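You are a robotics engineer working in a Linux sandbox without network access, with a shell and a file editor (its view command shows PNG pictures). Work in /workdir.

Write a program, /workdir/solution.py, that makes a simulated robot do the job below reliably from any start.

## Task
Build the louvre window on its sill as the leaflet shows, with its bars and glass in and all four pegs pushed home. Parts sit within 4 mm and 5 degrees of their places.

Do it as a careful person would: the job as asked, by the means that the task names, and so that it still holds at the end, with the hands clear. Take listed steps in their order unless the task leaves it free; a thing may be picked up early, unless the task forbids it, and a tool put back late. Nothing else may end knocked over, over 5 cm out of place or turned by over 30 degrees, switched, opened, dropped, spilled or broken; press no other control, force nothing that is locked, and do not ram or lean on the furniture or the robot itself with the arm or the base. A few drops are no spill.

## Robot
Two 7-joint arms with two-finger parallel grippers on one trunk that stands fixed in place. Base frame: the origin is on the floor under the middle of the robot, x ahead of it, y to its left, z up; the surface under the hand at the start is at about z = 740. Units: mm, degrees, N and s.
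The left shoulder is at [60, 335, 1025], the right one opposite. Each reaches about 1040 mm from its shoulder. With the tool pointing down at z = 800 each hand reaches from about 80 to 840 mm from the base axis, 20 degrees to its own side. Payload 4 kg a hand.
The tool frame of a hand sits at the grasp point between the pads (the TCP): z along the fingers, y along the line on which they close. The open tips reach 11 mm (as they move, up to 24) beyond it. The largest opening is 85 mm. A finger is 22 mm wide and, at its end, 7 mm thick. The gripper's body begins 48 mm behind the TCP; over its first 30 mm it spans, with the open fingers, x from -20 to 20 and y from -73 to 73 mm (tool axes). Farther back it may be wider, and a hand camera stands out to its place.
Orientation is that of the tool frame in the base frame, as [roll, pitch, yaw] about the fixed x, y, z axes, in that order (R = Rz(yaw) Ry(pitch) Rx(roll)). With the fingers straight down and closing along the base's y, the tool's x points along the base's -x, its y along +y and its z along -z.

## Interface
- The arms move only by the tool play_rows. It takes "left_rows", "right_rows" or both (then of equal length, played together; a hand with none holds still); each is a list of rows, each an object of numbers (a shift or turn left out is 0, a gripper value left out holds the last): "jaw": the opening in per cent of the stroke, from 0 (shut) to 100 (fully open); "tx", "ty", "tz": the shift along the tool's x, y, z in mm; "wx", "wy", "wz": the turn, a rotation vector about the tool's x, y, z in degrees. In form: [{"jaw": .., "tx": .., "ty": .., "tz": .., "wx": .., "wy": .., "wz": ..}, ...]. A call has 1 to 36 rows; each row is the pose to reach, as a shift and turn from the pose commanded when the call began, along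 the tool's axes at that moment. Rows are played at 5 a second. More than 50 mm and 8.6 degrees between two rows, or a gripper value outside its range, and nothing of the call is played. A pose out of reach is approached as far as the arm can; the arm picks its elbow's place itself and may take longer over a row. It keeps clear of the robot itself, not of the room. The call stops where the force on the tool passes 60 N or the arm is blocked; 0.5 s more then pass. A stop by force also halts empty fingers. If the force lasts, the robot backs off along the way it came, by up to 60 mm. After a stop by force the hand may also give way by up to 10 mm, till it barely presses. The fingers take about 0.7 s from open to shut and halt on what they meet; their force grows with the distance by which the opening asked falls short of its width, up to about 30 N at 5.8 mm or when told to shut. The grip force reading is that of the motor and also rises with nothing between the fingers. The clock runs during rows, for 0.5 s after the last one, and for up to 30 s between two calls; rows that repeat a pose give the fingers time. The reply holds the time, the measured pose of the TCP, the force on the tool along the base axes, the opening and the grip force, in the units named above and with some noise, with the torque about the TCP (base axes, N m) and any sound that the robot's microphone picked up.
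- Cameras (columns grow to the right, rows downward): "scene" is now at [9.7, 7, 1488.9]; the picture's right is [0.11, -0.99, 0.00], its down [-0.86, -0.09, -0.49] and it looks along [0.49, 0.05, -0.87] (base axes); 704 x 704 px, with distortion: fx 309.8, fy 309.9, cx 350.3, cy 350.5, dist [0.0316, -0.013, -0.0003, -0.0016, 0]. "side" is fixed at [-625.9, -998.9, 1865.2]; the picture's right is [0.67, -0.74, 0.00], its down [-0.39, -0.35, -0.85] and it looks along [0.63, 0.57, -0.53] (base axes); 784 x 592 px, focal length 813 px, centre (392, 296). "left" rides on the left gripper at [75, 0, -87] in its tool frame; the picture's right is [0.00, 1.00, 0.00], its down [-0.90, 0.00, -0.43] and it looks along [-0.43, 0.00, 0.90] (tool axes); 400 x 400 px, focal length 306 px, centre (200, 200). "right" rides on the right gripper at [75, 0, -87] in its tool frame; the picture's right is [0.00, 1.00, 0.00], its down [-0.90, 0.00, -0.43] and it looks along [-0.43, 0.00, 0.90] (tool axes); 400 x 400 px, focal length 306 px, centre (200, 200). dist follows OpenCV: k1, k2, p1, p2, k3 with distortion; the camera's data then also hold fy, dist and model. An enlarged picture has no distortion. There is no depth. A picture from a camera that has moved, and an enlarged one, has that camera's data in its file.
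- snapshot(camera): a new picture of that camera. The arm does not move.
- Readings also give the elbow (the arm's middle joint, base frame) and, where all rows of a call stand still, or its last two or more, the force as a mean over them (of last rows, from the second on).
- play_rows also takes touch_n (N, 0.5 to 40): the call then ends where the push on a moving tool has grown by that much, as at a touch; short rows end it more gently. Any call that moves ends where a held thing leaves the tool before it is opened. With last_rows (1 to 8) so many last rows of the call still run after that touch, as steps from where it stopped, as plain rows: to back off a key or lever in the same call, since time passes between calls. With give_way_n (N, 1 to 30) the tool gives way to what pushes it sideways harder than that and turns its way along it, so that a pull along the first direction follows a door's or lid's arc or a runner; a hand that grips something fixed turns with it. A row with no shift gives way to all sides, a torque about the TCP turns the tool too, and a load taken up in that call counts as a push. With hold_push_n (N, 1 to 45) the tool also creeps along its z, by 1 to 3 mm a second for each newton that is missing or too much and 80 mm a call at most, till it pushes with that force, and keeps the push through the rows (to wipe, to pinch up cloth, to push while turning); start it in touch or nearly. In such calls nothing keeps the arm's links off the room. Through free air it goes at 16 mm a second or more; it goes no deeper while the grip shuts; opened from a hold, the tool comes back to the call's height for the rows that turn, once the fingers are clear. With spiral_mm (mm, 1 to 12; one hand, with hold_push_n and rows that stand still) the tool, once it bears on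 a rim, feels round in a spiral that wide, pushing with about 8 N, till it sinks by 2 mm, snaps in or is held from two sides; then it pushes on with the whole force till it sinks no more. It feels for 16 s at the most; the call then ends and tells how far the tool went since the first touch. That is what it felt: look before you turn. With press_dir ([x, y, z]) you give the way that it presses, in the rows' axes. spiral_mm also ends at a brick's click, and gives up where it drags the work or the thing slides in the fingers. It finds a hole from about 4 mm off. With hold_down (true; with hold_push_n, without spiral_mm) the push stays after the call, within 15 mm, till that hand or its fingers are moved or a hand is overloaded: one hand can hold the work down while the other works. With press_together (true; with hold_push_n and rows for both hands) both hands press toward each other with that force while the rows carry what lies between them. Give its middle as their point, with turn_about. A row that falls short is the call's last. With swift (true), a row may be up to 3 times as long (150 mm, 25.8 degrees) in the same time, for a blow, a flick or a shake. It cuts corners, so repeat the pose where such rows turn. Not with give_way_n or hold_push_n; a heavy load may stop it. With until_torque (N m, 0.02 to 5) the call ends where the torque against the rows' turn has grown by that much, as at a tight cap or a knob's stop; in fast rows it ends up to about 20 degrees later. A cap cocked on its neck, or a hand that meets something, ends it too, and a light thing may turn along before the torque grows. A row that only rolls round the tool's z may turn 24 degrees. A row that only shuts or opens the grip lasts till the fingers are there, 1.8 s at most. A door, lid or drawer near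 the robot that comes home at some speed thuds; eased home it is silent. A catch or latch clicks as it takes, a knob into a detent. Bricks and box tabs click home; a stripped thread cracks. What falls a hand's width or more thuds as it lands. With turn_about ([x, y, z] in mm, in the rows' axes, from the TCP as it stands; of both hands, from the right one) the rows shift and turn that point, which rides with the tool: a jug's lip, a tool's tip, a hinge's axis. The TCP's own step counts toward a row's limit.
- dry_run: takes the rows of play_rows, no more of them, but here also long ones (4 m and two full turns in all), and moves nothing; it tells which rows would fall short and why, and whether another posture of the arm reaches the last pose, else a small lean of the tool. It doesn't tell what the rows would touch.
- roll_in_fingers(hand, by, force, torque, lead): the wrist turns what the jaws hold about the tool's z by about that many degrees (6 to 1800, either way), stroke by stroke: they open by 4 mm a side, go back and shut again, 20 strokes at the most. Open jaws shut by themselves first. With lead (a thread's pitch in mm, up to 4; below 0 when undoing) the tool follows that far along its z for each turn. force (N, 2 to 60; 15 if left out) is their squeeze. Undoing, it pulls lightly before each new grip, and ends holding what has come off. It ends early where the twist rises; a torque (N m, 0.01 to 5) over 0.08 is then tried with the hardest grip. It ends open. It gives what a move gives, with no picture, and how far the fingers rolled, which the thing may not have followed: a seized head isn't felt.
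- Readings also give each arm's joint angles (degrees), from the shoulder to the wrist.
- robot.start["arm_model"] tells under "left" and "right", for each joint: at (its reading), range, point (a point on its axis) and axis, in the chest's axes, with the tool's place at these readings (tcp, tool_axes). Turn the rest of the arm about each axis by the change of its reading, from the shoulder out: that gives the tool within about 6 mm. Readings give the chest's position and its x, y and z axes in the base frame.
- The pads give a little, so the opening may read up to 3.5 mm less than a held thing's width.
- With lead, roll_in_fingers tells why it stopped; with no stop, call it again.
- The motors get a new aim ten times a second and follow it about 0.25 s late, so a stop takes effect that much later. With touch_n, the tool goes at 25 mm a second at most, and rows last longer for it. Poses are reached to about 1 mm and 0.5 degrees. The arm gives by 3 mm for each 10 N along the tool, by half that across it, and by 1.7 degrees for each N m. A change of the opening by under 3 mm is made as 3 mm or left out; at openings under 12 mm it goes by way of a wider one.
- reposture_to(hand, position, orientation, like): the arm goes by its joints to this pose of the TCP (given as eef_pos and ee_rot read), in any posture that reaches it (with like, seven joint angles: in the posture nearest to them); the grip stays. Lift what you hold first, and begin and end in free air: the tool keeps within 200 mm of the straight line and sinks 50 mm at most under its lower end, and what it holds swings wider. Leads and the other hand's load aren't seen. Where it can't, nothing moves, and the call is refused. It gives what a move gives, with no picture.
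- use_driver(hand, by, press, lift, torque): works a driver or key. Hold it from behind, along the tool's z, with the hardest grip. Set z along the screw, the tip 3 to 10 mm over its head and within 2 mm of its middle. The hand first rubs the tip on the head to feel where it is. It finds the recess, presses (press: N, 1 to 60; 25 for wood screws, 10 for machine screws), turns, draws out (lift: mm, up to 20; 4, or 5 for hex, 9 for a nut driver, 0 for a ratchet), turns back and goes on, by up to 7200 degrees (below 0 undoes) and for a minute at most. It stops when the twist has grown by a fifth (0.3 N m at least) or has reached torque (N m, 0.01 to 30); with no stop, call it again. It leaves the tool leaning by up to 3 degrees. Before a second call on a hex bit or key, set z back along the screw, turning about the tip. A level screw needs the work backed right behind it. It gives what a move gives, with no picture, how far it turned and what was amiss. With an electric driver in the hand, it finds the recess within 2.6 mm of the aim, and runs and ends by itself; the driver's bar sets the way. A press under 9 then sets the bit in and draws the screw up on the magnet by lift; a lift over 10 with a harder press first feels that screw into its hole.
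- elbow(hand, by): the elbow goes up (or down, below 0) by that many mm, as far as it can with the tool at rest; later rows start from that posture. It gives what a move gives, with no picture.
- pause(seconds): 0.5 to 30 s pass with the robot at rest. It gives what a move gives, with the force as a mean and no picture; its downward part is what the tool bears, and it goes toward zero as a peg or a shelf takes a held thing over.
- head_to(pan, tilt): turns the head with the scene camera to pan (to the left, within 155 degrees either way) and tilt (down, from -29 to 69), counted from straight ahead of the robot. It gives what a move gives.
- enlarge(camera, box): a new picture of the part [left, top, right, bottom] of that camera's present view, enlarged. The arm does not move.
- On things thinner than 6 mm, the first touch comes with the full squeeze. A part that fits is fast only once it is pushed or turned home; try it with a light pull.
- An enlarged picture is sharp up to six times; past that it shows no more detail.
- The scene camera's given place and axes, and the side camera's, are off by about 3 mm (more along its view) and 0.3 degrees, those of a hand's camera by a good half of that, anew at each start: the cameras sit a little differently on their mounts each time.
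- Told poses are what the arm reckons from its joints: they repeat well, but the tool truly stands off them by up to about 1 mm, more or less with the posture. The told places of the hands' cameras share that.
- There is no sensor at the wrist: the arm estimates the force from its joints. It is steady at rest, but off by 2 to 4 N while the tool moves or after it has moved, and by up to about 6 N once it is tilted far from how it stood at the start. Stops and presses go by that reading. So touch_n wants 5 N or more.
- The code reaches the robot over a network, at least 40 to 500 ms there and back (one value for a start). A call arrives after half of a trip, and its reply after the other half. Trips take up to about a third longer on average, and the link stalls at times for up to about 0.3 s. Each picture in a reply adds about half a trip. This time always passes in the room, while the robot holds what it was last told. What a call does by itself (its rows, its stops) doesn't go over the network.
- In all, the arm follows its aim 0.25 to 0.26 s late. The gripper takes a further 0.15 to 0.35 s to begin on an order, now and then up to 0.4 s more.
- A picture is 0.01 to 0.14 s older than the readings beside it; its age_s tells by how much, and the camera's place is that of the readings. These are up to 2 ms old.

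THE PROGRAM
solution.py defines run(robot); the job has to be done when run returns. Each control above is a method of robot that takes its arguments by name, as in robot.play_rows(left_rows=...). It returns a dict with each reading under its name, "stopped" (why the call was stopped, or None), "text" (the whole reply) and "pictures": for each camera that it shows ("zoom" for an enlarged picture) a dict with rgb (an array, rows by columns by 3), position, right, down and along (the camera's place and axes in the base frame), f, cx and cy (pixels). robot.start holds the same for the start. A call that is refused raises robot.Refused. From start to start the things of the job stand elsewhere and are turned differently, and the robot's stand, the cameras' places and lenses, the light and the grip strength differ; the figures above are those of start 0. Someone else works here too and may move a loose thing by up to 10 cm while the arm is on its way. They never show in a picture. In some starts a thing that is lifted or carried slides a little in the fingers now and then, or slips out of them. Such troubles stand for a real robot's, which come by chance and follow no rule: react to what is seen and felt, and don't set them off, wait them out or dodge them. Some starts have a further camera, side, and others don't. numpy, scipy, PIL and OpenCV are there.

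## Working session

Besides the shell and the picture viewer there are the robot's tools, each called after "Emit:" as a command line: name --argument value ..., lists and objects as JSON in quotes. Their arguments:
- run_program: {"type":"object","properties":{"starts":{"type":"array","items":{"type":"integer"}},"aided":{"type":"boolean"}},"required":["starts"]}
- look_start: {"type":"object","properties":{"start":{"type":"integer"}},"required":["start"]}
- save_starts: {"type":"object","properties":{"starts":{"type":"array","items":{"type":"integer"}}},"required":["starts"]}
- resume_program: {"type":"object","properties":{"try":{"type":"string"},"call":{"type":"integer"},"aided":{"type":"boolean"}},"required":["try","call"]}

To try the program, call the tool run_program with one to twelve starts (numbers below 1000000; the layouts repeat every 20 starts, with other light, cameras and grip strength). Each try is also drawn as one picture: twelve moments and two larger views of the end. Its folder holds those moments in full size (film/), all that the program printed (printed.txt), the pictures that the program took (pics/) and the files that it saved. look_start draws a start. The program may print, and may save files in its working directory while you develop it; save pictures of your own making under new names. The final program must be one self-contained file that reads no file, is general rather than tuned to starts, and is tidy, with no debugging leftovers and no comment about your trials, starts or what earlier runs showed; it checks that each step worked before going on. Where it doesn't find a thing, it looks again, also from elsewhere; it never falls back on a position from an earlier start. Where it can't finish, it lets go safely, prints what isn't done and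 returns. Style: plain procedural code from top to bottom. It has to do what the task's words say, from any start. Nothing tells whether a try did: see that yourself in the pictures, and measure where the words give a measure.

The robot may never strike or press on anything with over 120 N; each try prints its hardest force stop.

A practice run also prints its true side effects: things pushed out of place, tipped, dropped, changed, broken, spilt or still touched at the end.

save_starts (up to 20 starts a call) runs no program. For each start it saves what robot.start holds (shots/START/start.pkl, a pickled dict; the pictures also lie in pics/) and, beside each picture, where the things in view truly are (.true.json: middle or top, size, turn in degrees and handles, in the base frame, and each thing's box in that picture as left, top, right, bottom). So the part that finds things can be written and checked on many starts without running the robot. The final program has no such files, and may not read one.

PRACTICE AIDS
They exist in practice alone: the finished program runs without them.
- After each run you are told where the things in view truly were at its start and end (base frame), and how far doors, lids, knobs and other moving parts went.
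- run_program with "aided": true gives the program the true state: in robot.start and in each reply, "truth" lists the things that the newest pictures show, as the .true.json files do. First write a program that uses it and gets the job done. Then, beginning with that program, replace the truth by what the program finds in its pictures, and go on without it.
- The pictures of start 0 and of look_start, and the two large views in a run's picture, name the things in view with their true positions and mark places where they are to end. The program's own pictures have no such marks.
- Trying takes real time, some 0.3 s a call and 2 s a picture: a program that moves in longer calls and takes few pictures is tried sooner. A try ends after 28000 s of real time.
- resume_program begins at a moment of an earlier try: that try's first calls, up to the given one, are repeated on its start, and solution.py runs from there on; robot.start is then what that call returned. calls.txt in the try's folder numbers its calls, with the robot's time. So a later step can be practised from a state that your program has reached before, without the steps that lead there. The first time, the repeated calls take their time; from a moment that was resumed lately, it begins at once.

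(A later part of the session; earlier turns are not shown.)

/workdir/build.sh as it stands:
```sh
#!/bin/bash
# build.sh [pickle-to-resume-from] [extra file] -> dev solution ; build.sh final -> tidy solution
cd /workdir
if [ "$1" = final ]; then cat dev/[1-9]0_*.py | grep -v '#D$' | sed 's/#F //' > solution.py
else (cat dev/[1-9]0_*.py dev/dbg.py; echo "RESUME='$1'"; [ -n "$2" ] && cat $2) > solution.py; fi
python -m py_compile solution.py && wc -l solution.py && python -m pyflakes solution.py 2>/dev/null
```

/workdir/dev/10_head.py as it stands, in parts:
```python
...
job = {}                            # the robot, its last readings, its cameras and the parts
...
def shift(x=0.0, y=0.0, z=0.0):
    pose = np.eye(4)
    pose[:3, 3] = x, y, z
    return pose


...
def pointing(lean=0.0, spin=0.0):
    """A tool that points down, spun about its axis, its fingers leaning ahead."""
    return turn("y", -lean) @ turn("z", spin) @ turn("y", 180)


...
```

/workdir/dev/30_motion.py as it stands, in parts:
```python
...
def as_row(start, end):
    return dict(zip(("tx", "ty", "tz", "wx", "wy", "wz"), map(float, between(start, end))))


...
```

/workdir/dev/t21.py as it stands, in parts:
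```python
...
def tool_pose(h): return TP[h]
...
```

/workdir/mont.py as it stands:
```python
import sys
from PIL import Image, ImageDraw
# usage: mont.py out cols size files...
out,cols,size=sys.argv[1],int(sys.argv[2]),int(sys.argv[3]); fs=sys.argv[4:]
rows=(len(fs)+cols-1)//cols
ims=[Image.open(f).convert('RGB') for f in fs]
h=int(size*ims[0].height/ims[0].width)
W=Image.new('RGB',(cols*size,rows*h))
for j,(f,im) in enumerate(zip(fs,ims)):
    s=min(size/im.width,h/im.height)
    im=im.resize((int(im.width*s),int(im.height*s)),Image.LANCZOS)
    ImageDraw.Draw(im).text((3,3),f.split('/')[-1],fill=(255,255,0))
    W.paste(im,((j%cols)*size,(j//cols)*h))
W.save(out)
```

Emit:
run_program --starts '[62,63,64,65]'

```text
start 62: the program ran to its end; ended at 1167 s after 438 calls; force stops 0; side effects: vent jamb right on the floor; picture: runs/041_start62/film.png
truly, at the start (base frame, mm): window sill middle [553.0, 40.0, 760.0], turned -85.0 degrees; left jamb middle [520.0, 292.0, 885.0], turned -79.0 degrees; right jamb middle [636.0, 327.0, 885.0], turned -79.0 degrees; burglar bar middle [484.0, -208.0, 875.0], turned -92.0 degrees; burglar bar middle [527.0, -204.0, 875.0], turned -92.0 degrees; burglar bar middle [567.0, -211.0, 875.0], turned -92.0 degrees; burglar bar middle [610.0, -207.0, 875.0], turned -92.0 degrees; burglar bar middle [651.0, -214.0, 875.0], turned -92.0 degrees; glass blade middle [625.0, 513.0, 788.0], turned 13.0 degrees; glass blade middle [633.0, 478.0, 788.0], turned 13.0 degrees; glass blade middle [641.0, 443.0, 788.0], turned 13.0 degrees; head rail middle [384.0, 75.0, 756.0], turned -99.0 degrees; frame peg middle [501.0, -340.0, 763.0], turned -66.0 degrees; frame peg middle [514.0, -369.0, 763.0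], turned -66.0 degrees; frame peg middle [528.0, -398.0, 763.0], turned -66.0 degrees; frame peg middle [541.0, -427.0, 763.0], turned -66.0 degrees
truly, at the end (base frame, mm): window sill middle [553.0, 41.0, 760.0], turned -85.0 degrees; left jamb middle [507.0, 169.0, 885.0], turned -85.0 degrees; right jamb middle [-23.0, 446.0, 20.0], turned 116.0 degrees; burglar bar middle [535.0, 125.0, 877.0], turned -76.0 degrees; burglar bar middle [533.0, 80.0, 877.0], turned -76.0 degrees; burglar bar middle [541.0, 42.0, 877.0], turned 84.0 degrees; burglar bar middle [546.0, -4.0, 877.0], turned -99.0 degrees; burglar bar middle [546.0, -51.0, 877.0], turned -84.0 degrees; glass blade middle [625.0, 513.0, 788.0], turned 13.0 degrees; glass blade middle [633.0, 478.0, 788.0], turned 13.0 degrees; glass blade middle [641.0, 443.0, 788.0], turned 13.0 degrees; head rail middle [383.0, 75.0, 756.0], turned -99.0 degrees; frame peg middle [501.0, -340.0, 763.0], turned -66.0 degrees; frame peg middle [514.0, -369.0, 763.0], turned -66.0 degrees; frame peg middle [528.0, -398.0, 763.0], turned -66.0 degrees; frame peg middle [541.0, -427.0, 763.0], turned -66.0 degrees
Looking again, as the bar slipped out of the fingers.
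Looking again, as the bar slipped out of the fingers.
Looking again, as the bar slipped out of the fingers.
Looking again, as the bar slipped out of the fingers.
Looking again, as the jamb slipped out of the fingers.
Looking again, as the left arm did not get where it was sent.
Stopping, as cannot find the jamb.
Not in place: head rail, jamb, glass blade, glass blade, glass blade, peg, peg, peg, peg.

start 63: the program ran to its end; ended at 930 s after 381 calls; force stops 0; side effects: none; picture: runs/041_start63/film.png
truly, at the start (base frame, mm): window sill middle [591.0, 38.0, 760.0], turned -87.0 degrees; left jamb middle [511.0, 289.0, 885.0], turned -81.0 degrees; right jamb middle [627.0, 320.0, 885.0], turned -81.0 degrees; burglar bar middle [436.0, -212.0, 875.0], turned -90.0 degrees; burglar bar middle [479.0, -207.0, 875.0], turned -90.0 degrees; burglar bar middle [520.0, -212.0, 875.0], turned -90.0 degrees; burglar bar middle [563.0, -207.0, 875.0], turned -90.0 degrees; burglar bar middle [604.0, -212.0, 875.0], turned -90.0 degrees; glass blade middle [559.0, 524.0, 788.0], turned -1.0 degrees; glass blade middle [558.0, 488.0, 788.0], turned -1.0 degrees; glass blade middle [557.0, 452.0, 788.0], turned -1.0 degrees; head rail middle [372.0, 63.0, 756.0], turned -87.0 degrees; frame peg middle [464.0, -300.0, 763.0], turned -70.0 degrees; frame peg middle [476.0, -330.0, 763.0], turned -70.0 degrees; frame peg middle [487.0, -360.0, 763.0], turned -70.0 degrees; frame peg middle [498.0, -390.0, 763.0], turned -70.0 degrees
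truly, at the end (base frame, mm): window sill middle [599.0, 39.0, 760.0], turned -87.0 degrees; left jamb middle [511.0, 289.0, 885.0], turned -81.0 degrees; right jamb middle [627.0, 320.0, 885.0], turned -81.0 degrees; burglar bar middle [582.0, 127.0, 877.0], turned -78.0 degrees; burglar bar middle [585.0, 85.0, 877.0], turned -79.0 degrees; burglar bar middle [589.0, 42.0, 877.0], turned -79.0 degrees; burglar bar middle [590.0, -8.0, 877.0], turned -82.0 degrees; burglar bar middle [568.0, 7.0, 785.0], turned -163.0 degrees; glass blade middle [559.0, 524.0, 788.0], turned -1.0 degrees; glass blade middle [558.0, 488.0, 788.0], turned -1.0 degrees; glass blade middle [557.0, 452.0, 788.0], turned -1.0 degrees; head rail middle [372.0, 63.0, 756.0], turned -87.0 degrees; frame peg middle [464.0, -300.0, 763.0], turned -70.0 degrees; frame peg middle [476.0, -330.0, 763.0], turned -70.0 degrees; frame peg middle [487.0, -360.0, 763.0], turned -70.0 degrees; frame peg middle [498.0, -390.0, 763.0], turned -70.0 degrees
Looking again, as the bar slipped out of the fingers.
Looking again, as the bar slipped out of the fingers.
Looking again, as cannot get hold of the bar.
Looking again, as cannot get hold of the bar.
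Looking again, as cannot get hold of the bar.
Looking again, as cannot get hold of the bar.
Looking again, as cannot get hold of the bar.
Looking again, as cannot get hold of the bar.
Looking again, as cannot get hold of the bar.
Looking again, as cannot get hold of the bar.
Stopping, as the bar does not go home.
Not in place: head rail, bar, jamb, jamb, glass blade, glass blade, glass blade, peg, peg, peg, peg.

start 64: the program ran to its end; ended at 888 s after 324 calls; force stops 0; side effects: vent jamb right on the floor; picture: runs/041_start64/film.png
truly, at the start (base frame, mm): window sill middle [567.0, 55.0, 760.0], turned -82.0 degrees; left jamb middle [469.0, 319.0, 885.0], turned -91.0 degrees; right jamb middle [589.0, 330.0, 885.0], turned -91.0 degrees; burglar bar middle [378.0, -223.0, 875.0], turned -90.0 degrees; burglar bar middle [421.0, -218.0, 875.0], turned -90.0 degrees; burglar bar middle [462.0, -223.0, 875.0], turned -90.0 degrees; burglar bar middle [505.0, -217.0, 875.0], turned -90.0 degrees; burglar bar middle [546.0, -222.0, 875.0], turned -90.0 degrees; glass blade middle [535.0, 483.0, 788.0], turned 3.0 degrees; glass blade middle [537.0, 447.0, 788.0], turned 3.0 degrees; glass blade middle [539.0, 411.0, 788.0], turned 3.0 degrees; head rail middle [405.0, 76.0, 756.0], turned -95.0 degrees; frame peg middle [624.0, -244.0, 763.0], turned -89.0 degrees; frame peg middle [625.0, -276.0, 763.0], turned -89.0 degrees; frame peg middle [626.0, -308.0, 763.0], turned -89.0 degrees; frame peg middle [627.0, -340.0, 763.0], turned -89.0 degrees
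truly, at the end (base frame, mm): window sill middle [567.0, 55.0, 760.0], turned -82.0 degrees; left jamb middle [516.0, 182.0, 885.0], turned -83.0 degrees; right jamb middle [184.0, 373.0, 20.0], turned 151.0 degrees; burglar bar middle [540.0, 137.0, 877.0], turned -74.0 degrees; burglar bar middle [546.0, 100.0, 877.0], turned -74.0 degrees; burglar bar middle [555.0, 53.0, 877.0], turned 180.0 degrees; burglar bar middle [560.0, 10.0, 877.0], turned -74.0 degrees; burglar bar middle [568.0, -36.0, 877.0], turned -83.0 degrees; glass blade middle [535.0, 483.0, 788.0], turned 3.0 degrees; glass blade middle [537.0, 447.0, 788.0], turned 3.0 degrees; glass blade middle [539.0, 411.0, 788.0], turned 3.0 degrees; head rail middle [405.0, 76.0, 756.0], turned -95.0 degrees; frame peg middle [624.0, -244.0, 763.0], turned -89.0 degrees; frame peg middle [625.0, -276.0, 763.0], turned -89.0 degrees; frame peg middle [626.0, -308.0, 763.0], turned -89.0 degrees; frame peg middle [627.0, -340.0, 763.0], turned -89.0 degrees
Looking again, as the bar slipped out of the fingers.
Looking again, as the bar slipped out of the fingers.
Looking again, as the bar slipped out of the fingers.
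Looking again, as the jamb slipped out of the fingers.
Looking again, as the left arm did not get where it was sent.
Stopping, as cannot find the jamb.
Not in place: head rail, jamb, glass blade, glass blade, glass blade, peg, peg, peg, peg.

start 65: the program crashed; ended at 657 s after 299 calls; force stops 0; side effects: vent jamb right is still touched; picture: runs/041_start65/film.png
truly, at the start (base frame, mm): window sill middle [527.0, 60.0, 760.0], turned -91.0 degrees; left jamb middle [446.0, 320.0, 885.0], turned -88.0 degrees; right jamb middle [566.0, 337.0, 885.0], turned -88.0 degrees; burglar bar middle [465.0, -203.0, 875.0], turned -97.0 degrees; burglar bar middle [508.0, -202.0, 875.0], turned -97.0 degrees; burglar bar middle [549.0, -212.0, 875.0], turned -97.0 degrees; burglar bar middle [592.0, -212.0, 875.0], turned -97.0 degrees; burglar bar middle [632.0, -222.0, 875.0], turned -97.0 degrees; glass blade middle [566.0, 496.0, 788.0], turned -5.0 degrees; glass blade middle [563.0, 460.0, 788.0], turned -5.0 degrees; glass blade middle [560.0, 424.0, 788.0], turned -5.0 degrees; head rail middle [373.0, 46.0, 756.0], turned -90.0 degrees; frame peg middle [644.0, -307.0, 763.0], turned -106.0 degrees; frame peg middle [636.0, -337.0, 763.0], turned -106.0 degrees; frame peg middle [627.0, -368.0, 763.0], turned -106.0 degrees; frame peg middle [618.0, -399.0, 763.0], turned -106.0 degrees
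truly, at the end (base frame, mm): window sill middle [527.0, 60.0, 760.0], turned -91.0 degrees; left jamb middle [494.0, 192.0, 885.0], turned -91.0 degrees; right jamb middle [374.0, -5.0, 1151.0], turned 115.0 degrees; burglar bar middle [515.0, 148.0, 877.0], turned 115.0 degrees; burglar bar middle [514.0, 104.0, 877.0], turned 77.0 degrees; burglar bar middle [511.0, 59.0, 877.0], turned -80.0 degrees; burglar bar middle [513.0, 16.0, 877.0], turned -81.0 degrees; burglar bar middle [510.0, -30.0, 877.0], turned -83.0 degrees; glass blade middle [566.0, 496.0, 788.0], turned -5.0 degrees; glass blade middle [563.0, 460.0, 788.0], turned -5.0 degrees; glass blade middle [560.0, 424.0, 788.0], turned -5.0 degrees; head rail middle [373.0, 46.0, 756.0], turned -90.0 degrees; frame peg middle [644.0, -307.0, 763.0], turned -106.0 degrees; frame peg middle [636.0, -337.0, 763.0], turned -106.0 degrees; frame peg middle [627.0, -368.0, 763.0], turned -106.0 degrees; frame peg middle [618.0, -399.0, 763.0], turned -106.0 degrees
Looking again, as the bar slipped out of the fingers.
Looking again, as the bar slipped out of the fingers.
Looking again, as the jamb slipped out of the fingers.
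Looking again, as the right arm did not get where it was sent.
Traceback (most recent call last):
  File "solution.py", line 1605, in install
    recover(stray)
    ~~~~~~~^^^^^^^
  File "solution.py", line 1585, in recover
    pass_over(part)
    ~~~~~~~~~^^^^^^
  File "solution.py", line 1574, in pass_over
    move(giver, away, shift(y=200 * SIDE[giver]) @ away, stride=20.0)
    ~~~~^^^^^^^^^^^^^^^^^^^^^^^^^^^^^^^^^^^^^^^^^^^^^^^^^^^^^^^^^^^^^
  File "solution.py", line 633, in move
    raise Trouble("the %s arm did not get where it was sent" % hand)
<run_path>.Trouble: the right arm did not get where it was sent

During handling of the above exception, another exception occurred:

Traceback (most recent call last):
  File "solution.py", line 1662, in run
    build()
    ~~~~~^^
  File "solution.py", line 1760, in build
    _build()
    ~~~~~~^^
  File "solution.py", line 1628, in build
    install(jamb, sill, shift(FRAME_X, y), put_jamb)
    ~~~~~~~^^^^^^^^^^^^^^^^^^^^^^^^^^^^^^^^^^^^^^^^^
  File "solution.py", line 1614, in install
    retrace(hand)
    ~~~~~~~^^^^^^
  File "solution.py", line 1067, in retrace
    follow(hand, [step for pose, after in zip([tool_pose(hand)] + trail, trail) for step in path(pose, [after], 45.0)[:-1]])
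    ~~~~~~^^^^^^^^^^^^^^^^^^^^^^^^^^^^^^^^^^^^^^^^^^^^^^^^^^^^^^^^^^^^^^^^^^^^^^^^^^^^^^^^^^^^^^^^^^^^^^^^^^^^^^^^^^^^^^^^^^
  File "solution.py", line 620, in follow
    job[hand]["trail"] += steps[:misses.argmin() + 1]
                                 ~~~~~~~~~~~~~^^
ValueError: attempt to get argmin of an empty sequence
```

```bash
cd /workdir; cat > rl.sh <<'E'
#!/bin/bash
# rl.sh run [from call] [width]: recovery lines only
awk -v a=${2:-0} '$1+0>=a' /workdir/runs/$1*/log.txt | grep -E "^[0-9]+ +(DROP|TROUBLE|GAVE|recognise|plan|pass|offered|seize|WIDTH|SHORT|STRAIN|> .*(stopped|heard)|==== SAVE [a-z_]*[0-9]_[1-9])" | grep -v "left the tool" | cut -c1-${3:-170}
E
chmod +x rl.sh; for s in 62 64 65; do echo == $s; ./rl.sh 041_start$s; done; echo == 63; ./rl.sh 041_start63 | head -30
```

```text
== 62
49 SHORT right [2.8 -0.4 4.5 0.0 0.0 0.0] [27.6, 45.3, -52.8, 60.2, 53.3, 77.1, 120.4] 0
65    > play_rows ('r', '[536.6 82.8 992.9]', '[0.0 -1.2 -0.7]', 9.9) stopped in row 21 (right hand): TOUCH
77 DROP bar from [569.4 -210.3 820.3][-0.09 -0.10 -2.17] row 1 of 8
81 TROUBLE the bar slipped out of the fingers
86 ==== SAVE bar3_1 call 86
101 recognise [514.4 -5.9 784.2][-16.52 0.08 110.42] [0.89 0.89 0.89 0.89] [0.97 0.93 0.76 0.71]
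101 plan left 112 False 0 9.2 [513.9 -6.1 803.8][-178.48 -0.08 -69.58]
106 seize [-0.1 -0.4 -0.6 0.2 0.2 -0.1]
108 pass right 17 True 10 [363.0 17.3 1158.0][-153.41 -64.06 -101.05] [360.2 -49.5 1253.3][168.52 46.30 -126.03]
112 offered [-0.5 -0.4 1.2 0.1 0.1 -0.3] [0.91 0.98] [70.6, -13.5, 49.7, 129.0, -76.4, 40.1, 121.2]
116 seize [0.8 -0.3 -0.4 0.2 0.1 -0.1]
123 ==== SAVE bar3_2 call 123
143 DROP bar from [611.5 -210.7 820.5][-0.00 -0.00 -2.09] row 3 of 7
147 TROUBLE the bar slipped out of the fingers
152 ==== SAVE bar4_1 call 152
167 recognise [564.6 78.5 785.1][-9.06 -0.19 87.11] [0.84 0.84 0.84 0.84] [0.86 0.78 0.00 0.88]
167 plan left 223 False -8 9.2 [570.1 138.4 809.1][173.46 -24.67 -90.13]
176 seize [0.1 0.0 0.5 0.0 0.0 -0.2]
178 pass right 14 True 10 [358.1 11.4 1212.3][167.13 55.42 95.98] [361.0 -21.2 1262.7][178.85 33.51 -118.40]
180 TROUBLE the bar slipped out of the fingers
185 ==== SAVE bar4_2 call 185
200 recognise [524.6 112.2 784.6][7.30 0.26 -48.45] [0.94 0.94 0.94 0.94] [0.88 0.97 0.87 0.96]
200 plan left 147 False 0 9.2 [502.4 132.7 808.6][171.97 24.53 128.17]
207 seize [0.1 -0.4 -0.1 0.1 -0.2 0.0]
209 pass right 14 True 10 [359.5 19.6 1181.1][-166.86 -59.75 -84.07] [360.2 -12.3 1263.9][-178.26 29.72 -116.73]
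211 TROUBLE the bar slipped out of the fingers
216 ==== SAVE bar4_3 call 216
231 recognise [446.4 120.8 782.8][166.29 3.70 171.64] [0.93 0.93 0.93 0.93] [0.97 0.87 0.86 0.94]
231 plan left 107 False 0 9.2 [445.9 121.1 791.4][-178.71 3.70 171.64]
236 seize [-0.0 0.3 -0.4 0.1 0.2 -0.1]
238 pass right 20 True 10 [365.7 7.6 1153.1][-137.68 -63.50 -108.49] [353.4 -48.2 1253.1][178.52 48.31 -112.14]
243 offered [-3.0 -2.7 0.3 -0.2 0.2 0.3] [0.97 0.83] [-65.8, 32.9, -116.6, 134.0, -20.3, -7.5, 68.7]
245 seize [-0.3 0.2 -0.8 0.1 0.0 -0.0]
252 ==== SAVE bar4_4 call 252
306 DROP jamb from [638.3 320.6 850.1][0.10 0.00 10.60] row 2 of 34
310 TROUBLE the jamb slipped out of the fingers
315 ==== SAVE jamb2_1 call 315
330 recognise [566.5 214.5 830.7][75.33 -70.07 -134.63] [0.54 0.51 0.45 0.51 0.41 0.38 0.42 0.41] [0.54 0.39 0.36 0.69]
346 recognise [560.8 211.4 857.1][-118.40 -65.23 -143.41] [0.51 0.51 0.55 0.47 0.44 0.52 0.54 0.51] [0.63 0.34 0.22 0.67]
349 SHORT left [1.4 -6.6 -1.6 -0.1 0.4 -0.7] [-64.1, 66.8, -126.3, 59.2, 86.7, 117.4, 175.4] 1
350 SHORT left [1.6 -5.7 -0.9 -0.2 0.4 -0.8] [-64.1, 66.7, -126.1, 59.2, 86.7, 117.3, 175.5] 1
351 SHORT left [1.9 -4.8 -0.9 -0.2 -0.1 -0.8] [-64.6, 66.9, -126.3, 59.8, 86.7, 116.9, 175.4] 1
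360 SHORT left [5.4 -111.7 -28.6 -2.6 10.9 -6.8] [-74.6, 74.5, -137.3, 66.3, 93.8, 105.1, 175.6] 1
361 SHORT left [6.2 -110.5 -28.0 -3.0 10.9 -7.2] [-74.0, 75.2, -138.8, 66.6, 95.6, 106.2, 175.2] 1
362 SHORT left [6.8 -108.5 -27.6 -2.6 10.9 -7.5] [-74.0, 75.3, -138.8, 66.0, 95.4, 106.1, 175.5] 1
363 SHORT left [6.9 -108.6 -27.5 -2.6 10.9 -7.5] [-74.0, 75.3, -138.8, 66.0, 95.4, 106.1, 175.5] 1
363 TROUBLE the left arm did not get where it was sent
368 ==== SAVE jamb2_2 call 368
383 recognise [550.1 194.5 870.0][-168.54 74.00 24.24] [0.52 0.49 0.33 0.35 0.46 0.44 0.50 0.52] [0.83 0.46 0.28 0.24]
399 recognise [548.3 194.7 864.9][-154.98 72.47 31.06] [0.38 0.36 0.36 0.39 0.37 0.37 0.45 0.40] [0.30 0.65 0.37 0.34]
417 recognise [473.6 181.5 877.4][-141.26 68.21 41.54] [0.45 0.45 0.40 0.44 0.39 0.41 0.44 0.44] [0.56 0.35 0.16 0.45]
433 recognise [730.6 -78.2 886.7][116.24 -74.59 155.55] [0.65 0.66 0.52 0.60 0.44 0.43 0.46 0.42] [0.22 0.54 0.68 0.77]
433 GAVE UP cannot find the jamb
== 64
77 DROP bar from [463.5 -221.1 819.9][-0.19 0.00 0.21] row 2 of 9
81 TROUBLE the bar slipped out of the fingers
86 ==== SAVE bar3_1 call 86
101 recognise [529.9 26.0 784.8][81.53 0.25 50.94] [0.92 0.92 0.92 0.92] [0.86 0.96 0.94 0.85]
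101 plan left 119 False 0 9.2 [527.5 28.0 806.1][-171.53 -0.25 -129.06]
106 seize [-0.6 -0.1 -0.2 0.1 -0.1 0.1]
108 pass right 21 True 10 [363.7 16.7 1162.9][175.74 55.87 104.78] [386.7 -62.5 1245.1][142.69 28.76 -162.35]
113 offered [0.2 -0.6 0.8 -0.2 -0.1 0.1] [0.84 1.00] [-39.8, 55.1, -129.6, 117.1, 67.4, 52.2, 149.8]
116 seize [0.1 0.2 0.3 -0.0 -0.0 0.2]
122 ==== SAVE bar3_2 call 122
141 DROP bar from [563.1 9.3 817.9][-0.09 -0.30 11.00] row 0 of 2
145 TROUBLE the bar slipped out of the fingers
164    > play_rows ('r', '[575.2 -35.8 997.9]', '[6.8 0.8 -0.2]', 0.0) stopped in row 18 (right hand): TOUCH
165 TROUBLE the bar slipped out of the fingers
194 DROP jamb from [590.3 323.9 850.1][-0.00 0.10 -0.99] row 5 of 32
198 TROUBLE the jamb slipped out of the fingers
203 ==== SAVE jamb2_1 call 203
218 recognise [557.2 204.2 885.5][13.33 67.13 21.63] [0.36 0.34 0.30 0.35 0.50 0.47 0.42 0.43] [0.50 0.25 0.27 0.74]
234 recognise [561.2 214.7 856.6][145.96 -74.04 -137.16] [0.40 0.42 0.31 0.39 0.38 0.46 0.41 0.37] [0.32 0.46 0.20 0.58]
237 SHORT left [-2.6 -14.9 -2.0 -0.1 -0.1 -1.6] [-74.8, 55.0, -107.5, 65.5, 61.9, 117.4, 175.2] 1
238 SHORT left [-2.4 -12.7 0.1 -0.1 -0.1 -1.6] [-75.0, 55.2, -107.4, 65.6, 62.1, 117.2, 175.4] 1
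239 SHORT left [-1.1 -11.9 -0.1 -0.1 -0.1 -1.6] [-75.2, 55.2, -107.5, 65.6, 62.0, 117.2, 175.6] 1
240 SHORT left [-0.1 -10.8 1.2 -0.2 -0.4 -1.2] [-75.4, 55.9, -108.7, 66.2, 62.9, 117.5, 175.4] 1
248 SHORT left [-2.6 -74.2 -13.9 -1.6 5.5 -5.8] [-73.8, 72.7, -139.7, 66.2, 93.3, 117.5, 175.3] 1
249 SHORT left [-2.6 -73.2 -14.3 -1.6 5.5 -5.8] [-73.8, 72.6, -139.7, 66.0, 93.3, 117.4, 175.5] 1
250 SHORT left [-2.6 -73.3 -14.3 -1.6 5.5 -5.8] [-73.8, 72.6, -139.7, 66.0, 93.3, 117.4, 175.4] 1
251 SHORT left [-2.6 -73.3 -14.3 -1.6 5.5 -5.8] [-73.8, 72.6, -139.7, 66.0, 93.3, 117.4, 175.4] 1
251 TROUBLE the left arm did not get where it was sent
256 ==== SAVE jamb2_2 call 256
271 recognise [557.6 204.6 873.3][-14.26 -75.80 -157.64] [0.44 0.42 0.37 0.44 0.39 0.42 0.44 0.42] [0.54 0.60 0.11 0.18]
288 recognise [553.7 204.6 893.6][-10.19 -67.22 -157.84] [0.45 0.49 0.44 0.45 0.25 0.28 0.44 0.40] [0.52 0.41 0.16 0.54]
304 recognise [489.4 184.0 878.3][0.01 74.95 21.77] [0.35 0.35 0.30 0.30 0.46 0.46 0.47 0.47] [0.61 0.31 0.09 0.49]
320 recognise [744.5 -160.1 779.5][-179.69 -1.61 96.75] [0.41 0.39 0.43 0.42 0.42 0.40 0.43 0.41] [0.45 0.45 0.40 0.38]
320 GAVE UP cannot find the jamb
== 65
39 DROP bar from [467.0 -199.9 748.0][-0.00 -0.00 -6.64] row 5 of 6
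43 TROUBLE the bar slipped out of the fingers
48 ==== SAVE bar1_1 call 48
63 recognise [464.1 -199.0 875.8][27.73 88.65 -6.26] [0.95 0.95 0.95 0.95] [0.88 0.92 0.97 0.96]
63 plan right 11 True 0 10 [461.4 -198.7 990.8][-179.68 20.69 -18.87]
68 seize [0.3 -0.3 -0.1 0.5 -0.0 -0.2]
72 ==== SAVE bar1_2 call 72
92 DROP bar from [508.2 -203.4 820.3][0.09 0.10 -6.65] row 1 of 9
96 TROUBLE the bar slipped out of the fingers
101 ==== SAVE bar2_1 call 101
116 recognise [516.8 18.8 785.1][80.79 0.17 87.13] [0.89 0.89 0.89 0.89] [0.88 0.88 0.61 0.91]
116 plan left 119 False 0 9.2 [519.8 38.7 804.6][174.21 -0.17 -92.87]
121 seize [-0.2 -0.5 -1.1 0.2 0.1 -0.0]
123 pass right 17 True 10 [364.1 26.3 1140.3][-157.77 -63.60 -92.93] [367.8 -50.8 1253.1][158.59 41.09 -142.36]
127 offered [-0.5 0.1 -0.9 -0.1 -0.3 -0.9] [0.88 0.99] [4.8, -7.8, -6.3, 131.1, -85.2, 50.6, 124.8]
130 seize [0.3 0.4 0.4 0.1 0.2 -0.0]
137 ==== SAVE bar2_2 call 137
183    > play_rows ('r', '[514.4 16.1 991.6]', '[2.6 -0.5 1.0]', 10.0) stopped in row 21 (right hand): TOUCH
230 DROP jamb from [567.3 330.8 849.5][0.00 0.00 1.78] row 5 of 31
234 TROUBLE the jamb slipped out of the fingers
239 ==== SAVE jamb2_1 call 239
254 recognise [266.6 332.2 764.6][177.83 6.89 177.47] [0.69 0.64 0.87 0.78 0.69 0.64 0.87 0.78] [0.98 0.66 0.82 0.81]
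254 plan left 186 False 0 28.0 [263.2 331.3 791.2][-177.73 18.09 -1.57]
261 seize [-0.2 -0.5 -0.2 0.2 -0.0 -0.0]
263 pass right 118 False 58.0 [372.6 20.9 1167.3][-122.65 24.73 -173.83] [406.6 -13.1 1160.7][140.76 9.84 165.03]
263 STRAIN left [0.0 16.1 0.0 0.0]
264 SHORT left [11.0 -2.6 -12.1 59.6 77.7 136.0] [26.9, 30.4, -26.7, 48.4, 1.2, 117.7, -49.6] 1
265 SHORT left [10.2 -3.8 -9.3 59.1 76.9 136.2] [26.8, 30.5, -26.8, 48.1, 0.9, 117.3, -50.1] 1
269 offered [-0.4 -0.4 1.7 -0.1 0.2 0.7] [0.93 0.92] [96.2, -26.2, 55.4, 123.1, -27.1, 21.7, 175.5]
273 seize [-0.4 -0.0 -0.0 0.1 -0.2 0.1]
278 pass left 50 True 28 [351.7 0.0 1186.4][-130.57 59.28 -11.59] [313.6 11.8 1246.0][160.16 -5.98 27.05]
284 offered [-0.4 0.7 0.5 0.1 -0.0 -0.4] [0.85 0.98] [-144.4, -23.4, -137.6, 95.8, -73.1, 112.7, -29.7]
288 seize [-0.7 -0.3 0.0 -0.2 -0.1 -0.3]
291 SHORT right [-13.4 -72.2 123.9 0.1 0.1 -0.0] [-175.5, -21.3, -161.1, 90.2, -61.5, 117.5, -29.0] 1
292 SHORT right [-13.4 -71.5 124.0 0.1 0.6 0.3] [-175.3, -20.9, -160.8, 90.5, -61.3, 117.2, -29.3] 1
293 SHORT right [-13.0 -70.4 122.6 0.2 0.5 0.2] [-175.4, -21.1, -160.6, 90.5, -61.3, 117.5, -29.0] 1
294 SHORT right [-12.2 -69.3 121.8 0.3 0.5 0.2] [-175.5, -21.1, -160.5, 90.6, -61.1, 117.6, -28.7] 1
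294 TROUBLE the right arm did not get where it was sent
== 63
79 DROP bar from [579.2 38.0 817.5][-0.19 -0.00 9.02] row 1 of 2
83 TROUBLE the bar slipped out of the fingers
113 DROP bar from [604.2 -209.7 820.8][-0.09 -0.00 -0.06] row 2 of 6
117 TROUBLE the bar slipped out of the fingers
122 ==== SAVE bar5_1 call 122
137 recognise [558.3 6.4 784.4][-108.85 -0.19 107.54] [0.96 0.96 0.93 0.93] [0.98 0.97 0.00 0.94]
137 plan left 201 False 8 9.2 [537.2 52.1 803.1][-161.15 0.19 -72.46]
146    > play_rows ('l', '[536.2 51.4 808.4]', '[0.5 0.1 -0.4]', 22.8) stopped in row 5 (left hand): TOUCH
147 seize [0.3 -0.5 -5.5 0.0 0.1 -0.1]
149 TROUBLE cannot get hold of the bar
154 ==== SAVE bar5_2 call 154
169 recognise [558.4 6.4 784.2][18.10 0.17 -72.48] [0.93 0.93 0.94 0.94] [0.94 0.96 0.00 0.91]
169 plan left 201 False 8 9.2 [537.5 52.2 803.0][-161.90 0.17 -72.48]
178    > play_rows ('l', '[537.0 51.0 808.1]', '[0.4 2.2 0.7]', 23.7) stopped in row 6 (left hand): TOUCH
179 seize [0.8 -0.7 -5.2 0.0 0.1 0.3]
181 TROUBLE cannot get hold of the bar
186 ==== SAVE bar5_3 call 186
201 recognise [558.7 6.3 783.8][17.04 0.23 -72.42] [0.95 0.95 0.95 0.95] [0.97 0.97 0.00 0.90]
201 plan left 200 False 8 9.2 [538.1 52.1 802.8][-162.96 0.23 -72.42]
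210    > play_rows ('l', '[536.8 51.8 808.1]', '[1.1 0.5 1.3]', 23.7) stopped in row 6 (left hand): TOUCH
211 seize [-0.1 -0.2 -5.6 -0.0 0.2 -0.1]
213 TROUBLE cannot get hold of the bar
218 ==== SAVE bar5_4 call 218
234 recognise [558.4 6.4 784.3][106.93 0.17 -72.46] [0.94 0.94 0.93 0.93] [0.98 0.95 0.00 0.89]
234 plan left 200 False 8 9.2 [537.9 52.3 803.2][-163.07 0.17 -72.46]
242    > play_rows ('l', '[536.8 52.3 807.8]', '[0.2 1.7 1.3]', 22.8) stopped in row 6 (left hand): TOUCH
243 seize [-0.2 -0.0 -4.9 0.2 0.3 0.2]
244 WIDTH 0.0
246 TROUBLE cannot get hold of the bar
251 ==== SAVE bar5_5 call 251
```

```bash
cd /workdir && cat > /tmp/h.py <<'E'
def build(): pass
def dev_hook():
    s=tool_pose('left')
    for poses in ([shift(500,200,1100)@pointing()],[shift(500,200,1100)@pointing(),shift(560,700,1110)@pointing(),shift(500,300,1110)@pointing()],[shift(500,200,1100)@pointing(),shift(900,0,1110)@pointing()],[shift(500,200,1100)@pointing(),shift(450,-400,1150)@pointing()]):
        t=time.time(); r=job['robot'].dry_run(left_rows=[as_row(s,p) for p in poses]); print({k:v for k,v in r.items()},time.time()-t)
E
./build.sh /workdir/runs/041_start63/job_bar1_0.pkl /tmp/h.py; grep "SAVE bar1_0" runs/041_start63/log.txt; python mont.py /tmp/a.png 4 450 runs/041_start63/ov01{31,33,37,40}.jpg 2>&1 | tail -1; ls runs/041_start63/ov01[34]*
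```

```text
1754 solution.py
34 ==== SAVE bar1_0 call 34
runs/041_start63/ov0131.jpg
runs/041_start63/ov0133.jpg
runs/041_start63/ov0135.jpg
runs/041_start63/ov0137.jpg
runs/041_start63/ov0140.jpg
```

Emit:
resume_program --try "041_start63" --call 34

```text
start 63: the program ran to its end; ended at 47 s after 4 calls; force stops 0; side effects: none; picture: runs/042_start63/film.png
truly, at the start (base frame, mm): window sill middle [591.0, 38.0, 760.0], turned -87.0 degrees; left jamb middle [511.0, 289.0, 885.0], turned -81.0 degrees; right jamb middle [627.0, 320.0, 885.0], turned -81.0 degrees; burglar bar middle [436.0, -212.0, 875.0], turned -90.0 degrees; burglar bar middle [479.0, -207.0, 875.0], turned -90.0 degrees; burglar bar middle [520.0, -212.0, 875.0], turned -90.0 degrees; burglar bar middle [563.0, -207.0, 875.0], turned -90.0 degrees; burglar bar middle [604.0, -212.0, 875.0], turned -90.0 degrees; glass blade middle [559.0, 524.0, 788.0], turned -1.0 degrees; glass blade middle [558.0, 488.0, 788.0], turned -1.0 degrees; glass blade middle [557.0, 452.0, 788.0], turned -1.0 degrees; head rail middle [372.0, 63.0, 756.0], turned -87.0 degrees; frame peg middle [464.0, -300.0, 763.0], turned -70.0 degrees; frame peg middle [476.0, -330.0, 763.0], turned -70.0 degrees; frame peg middle [487.0, -360.0, 763.0], turned -70.0 degrees; frame peg middle [498.0, -390.0, 763.0], turned -70.0 degrees
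truly, at the end (base frame, mm): window sill middle [591.0, 38.0, 760.0], turned -87.0 degrees; left jamb middle [511.0, 289.0, 885.0], turned -81.0 degrees; right jamb middle [627.0, 320.0, 885.0], turned -81.0 degrees; burglar bar middle [436.0, -212.0, 875.0], turned -90.0 degrees; burglar bar middle [479.0, -207.0, 875.0], turned -90.0 degrees; burglar bar middle [520.0, -212.0, 875.0], turned -90.0 degrees; burglar bar middle [563.0, -207.0, 875.0], turned -90.0 degrees; burglar bar middle [604.0, -212.0, 875.0], turned -90.0 degrees; glass blade middle [559.0, 524.0, 788.0], turned -1.0 degrees; glass blade middle [558.0, 488.0, 788.0], turned -1.0 degrees; glass blade middle [557.0, 452.0, 788.0], turned -1.0 degrees; head rail middle [372.0, 63.0, 756.0], turned -87.0 degrees; frame peg middle [464.0, -300.0, 763.0], turned -70.0 degrees; frame peg middle [476.0, -330.0, 763.0], turned -70.0 degrees; frame peg middle [487.0, -360.0, 763.0], turned -70.0 degrees; frame peg middle [498.0, -390.0, 763.0], turned -70.0 degrees
{'stopped': None, 'text': 'every row is in reach', 'every row is in reach': '', 'pictures': {}} 0.20560717582702637
{'stopped': None, 'text': 'left hand would fall short: row 2, 3 (row 2: joint 6, 7 at its end (1 is at the shoulder); short by 116.0 mm and 0.0 degrees; another posture of the arm reaches the last pose)', 'left hand would fall short': 'row 2, 3 (row 2: joint 6, 7 at its end (1 is at the shoulder); short by 116.0 mm and 0.0 degrees; another posture of the arm reaches the last pose)', 'pictures': {}} 0.370647668838501
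{'stopped': None, 'text': 'left hand would fall short: row 2 (row 2: joint 6 at its end (1 is at the shoulder); short by 281.0 mm and 0.0 degrees; no clear posture reaches the last pose from here)', 'left hand would fall short': 'row 2 (row 2: joint 6 at its end (1 is at the shoulder); short by 281.0 mm and 0.0 degrees; no clear posture reaches the last pose from here)', 'pictures': {}} 0.29312705993652344
{'stopped': None, 'text': 'left hand would fall short: row 2 (row 2: joint 6 at its end (1 is at the shoulder); short by 289.0 mm and 0.0 degrees; no clear posture reaches the last pose from here)', 'left hand would fall short': 'row 2 (row 2: joint 6 at its end (1 is at the shoulder); short by 289.0 mm and 0.0 degrees; no clear posture reaches the last pose from here)', 'pictures': {}} 0.33557915687561035
Not in place: head rail, bar, bar, bar, bar, bar, jamb, jamb, glass blade, glass blade, glass blade, peg, peg, peg, peg.
```

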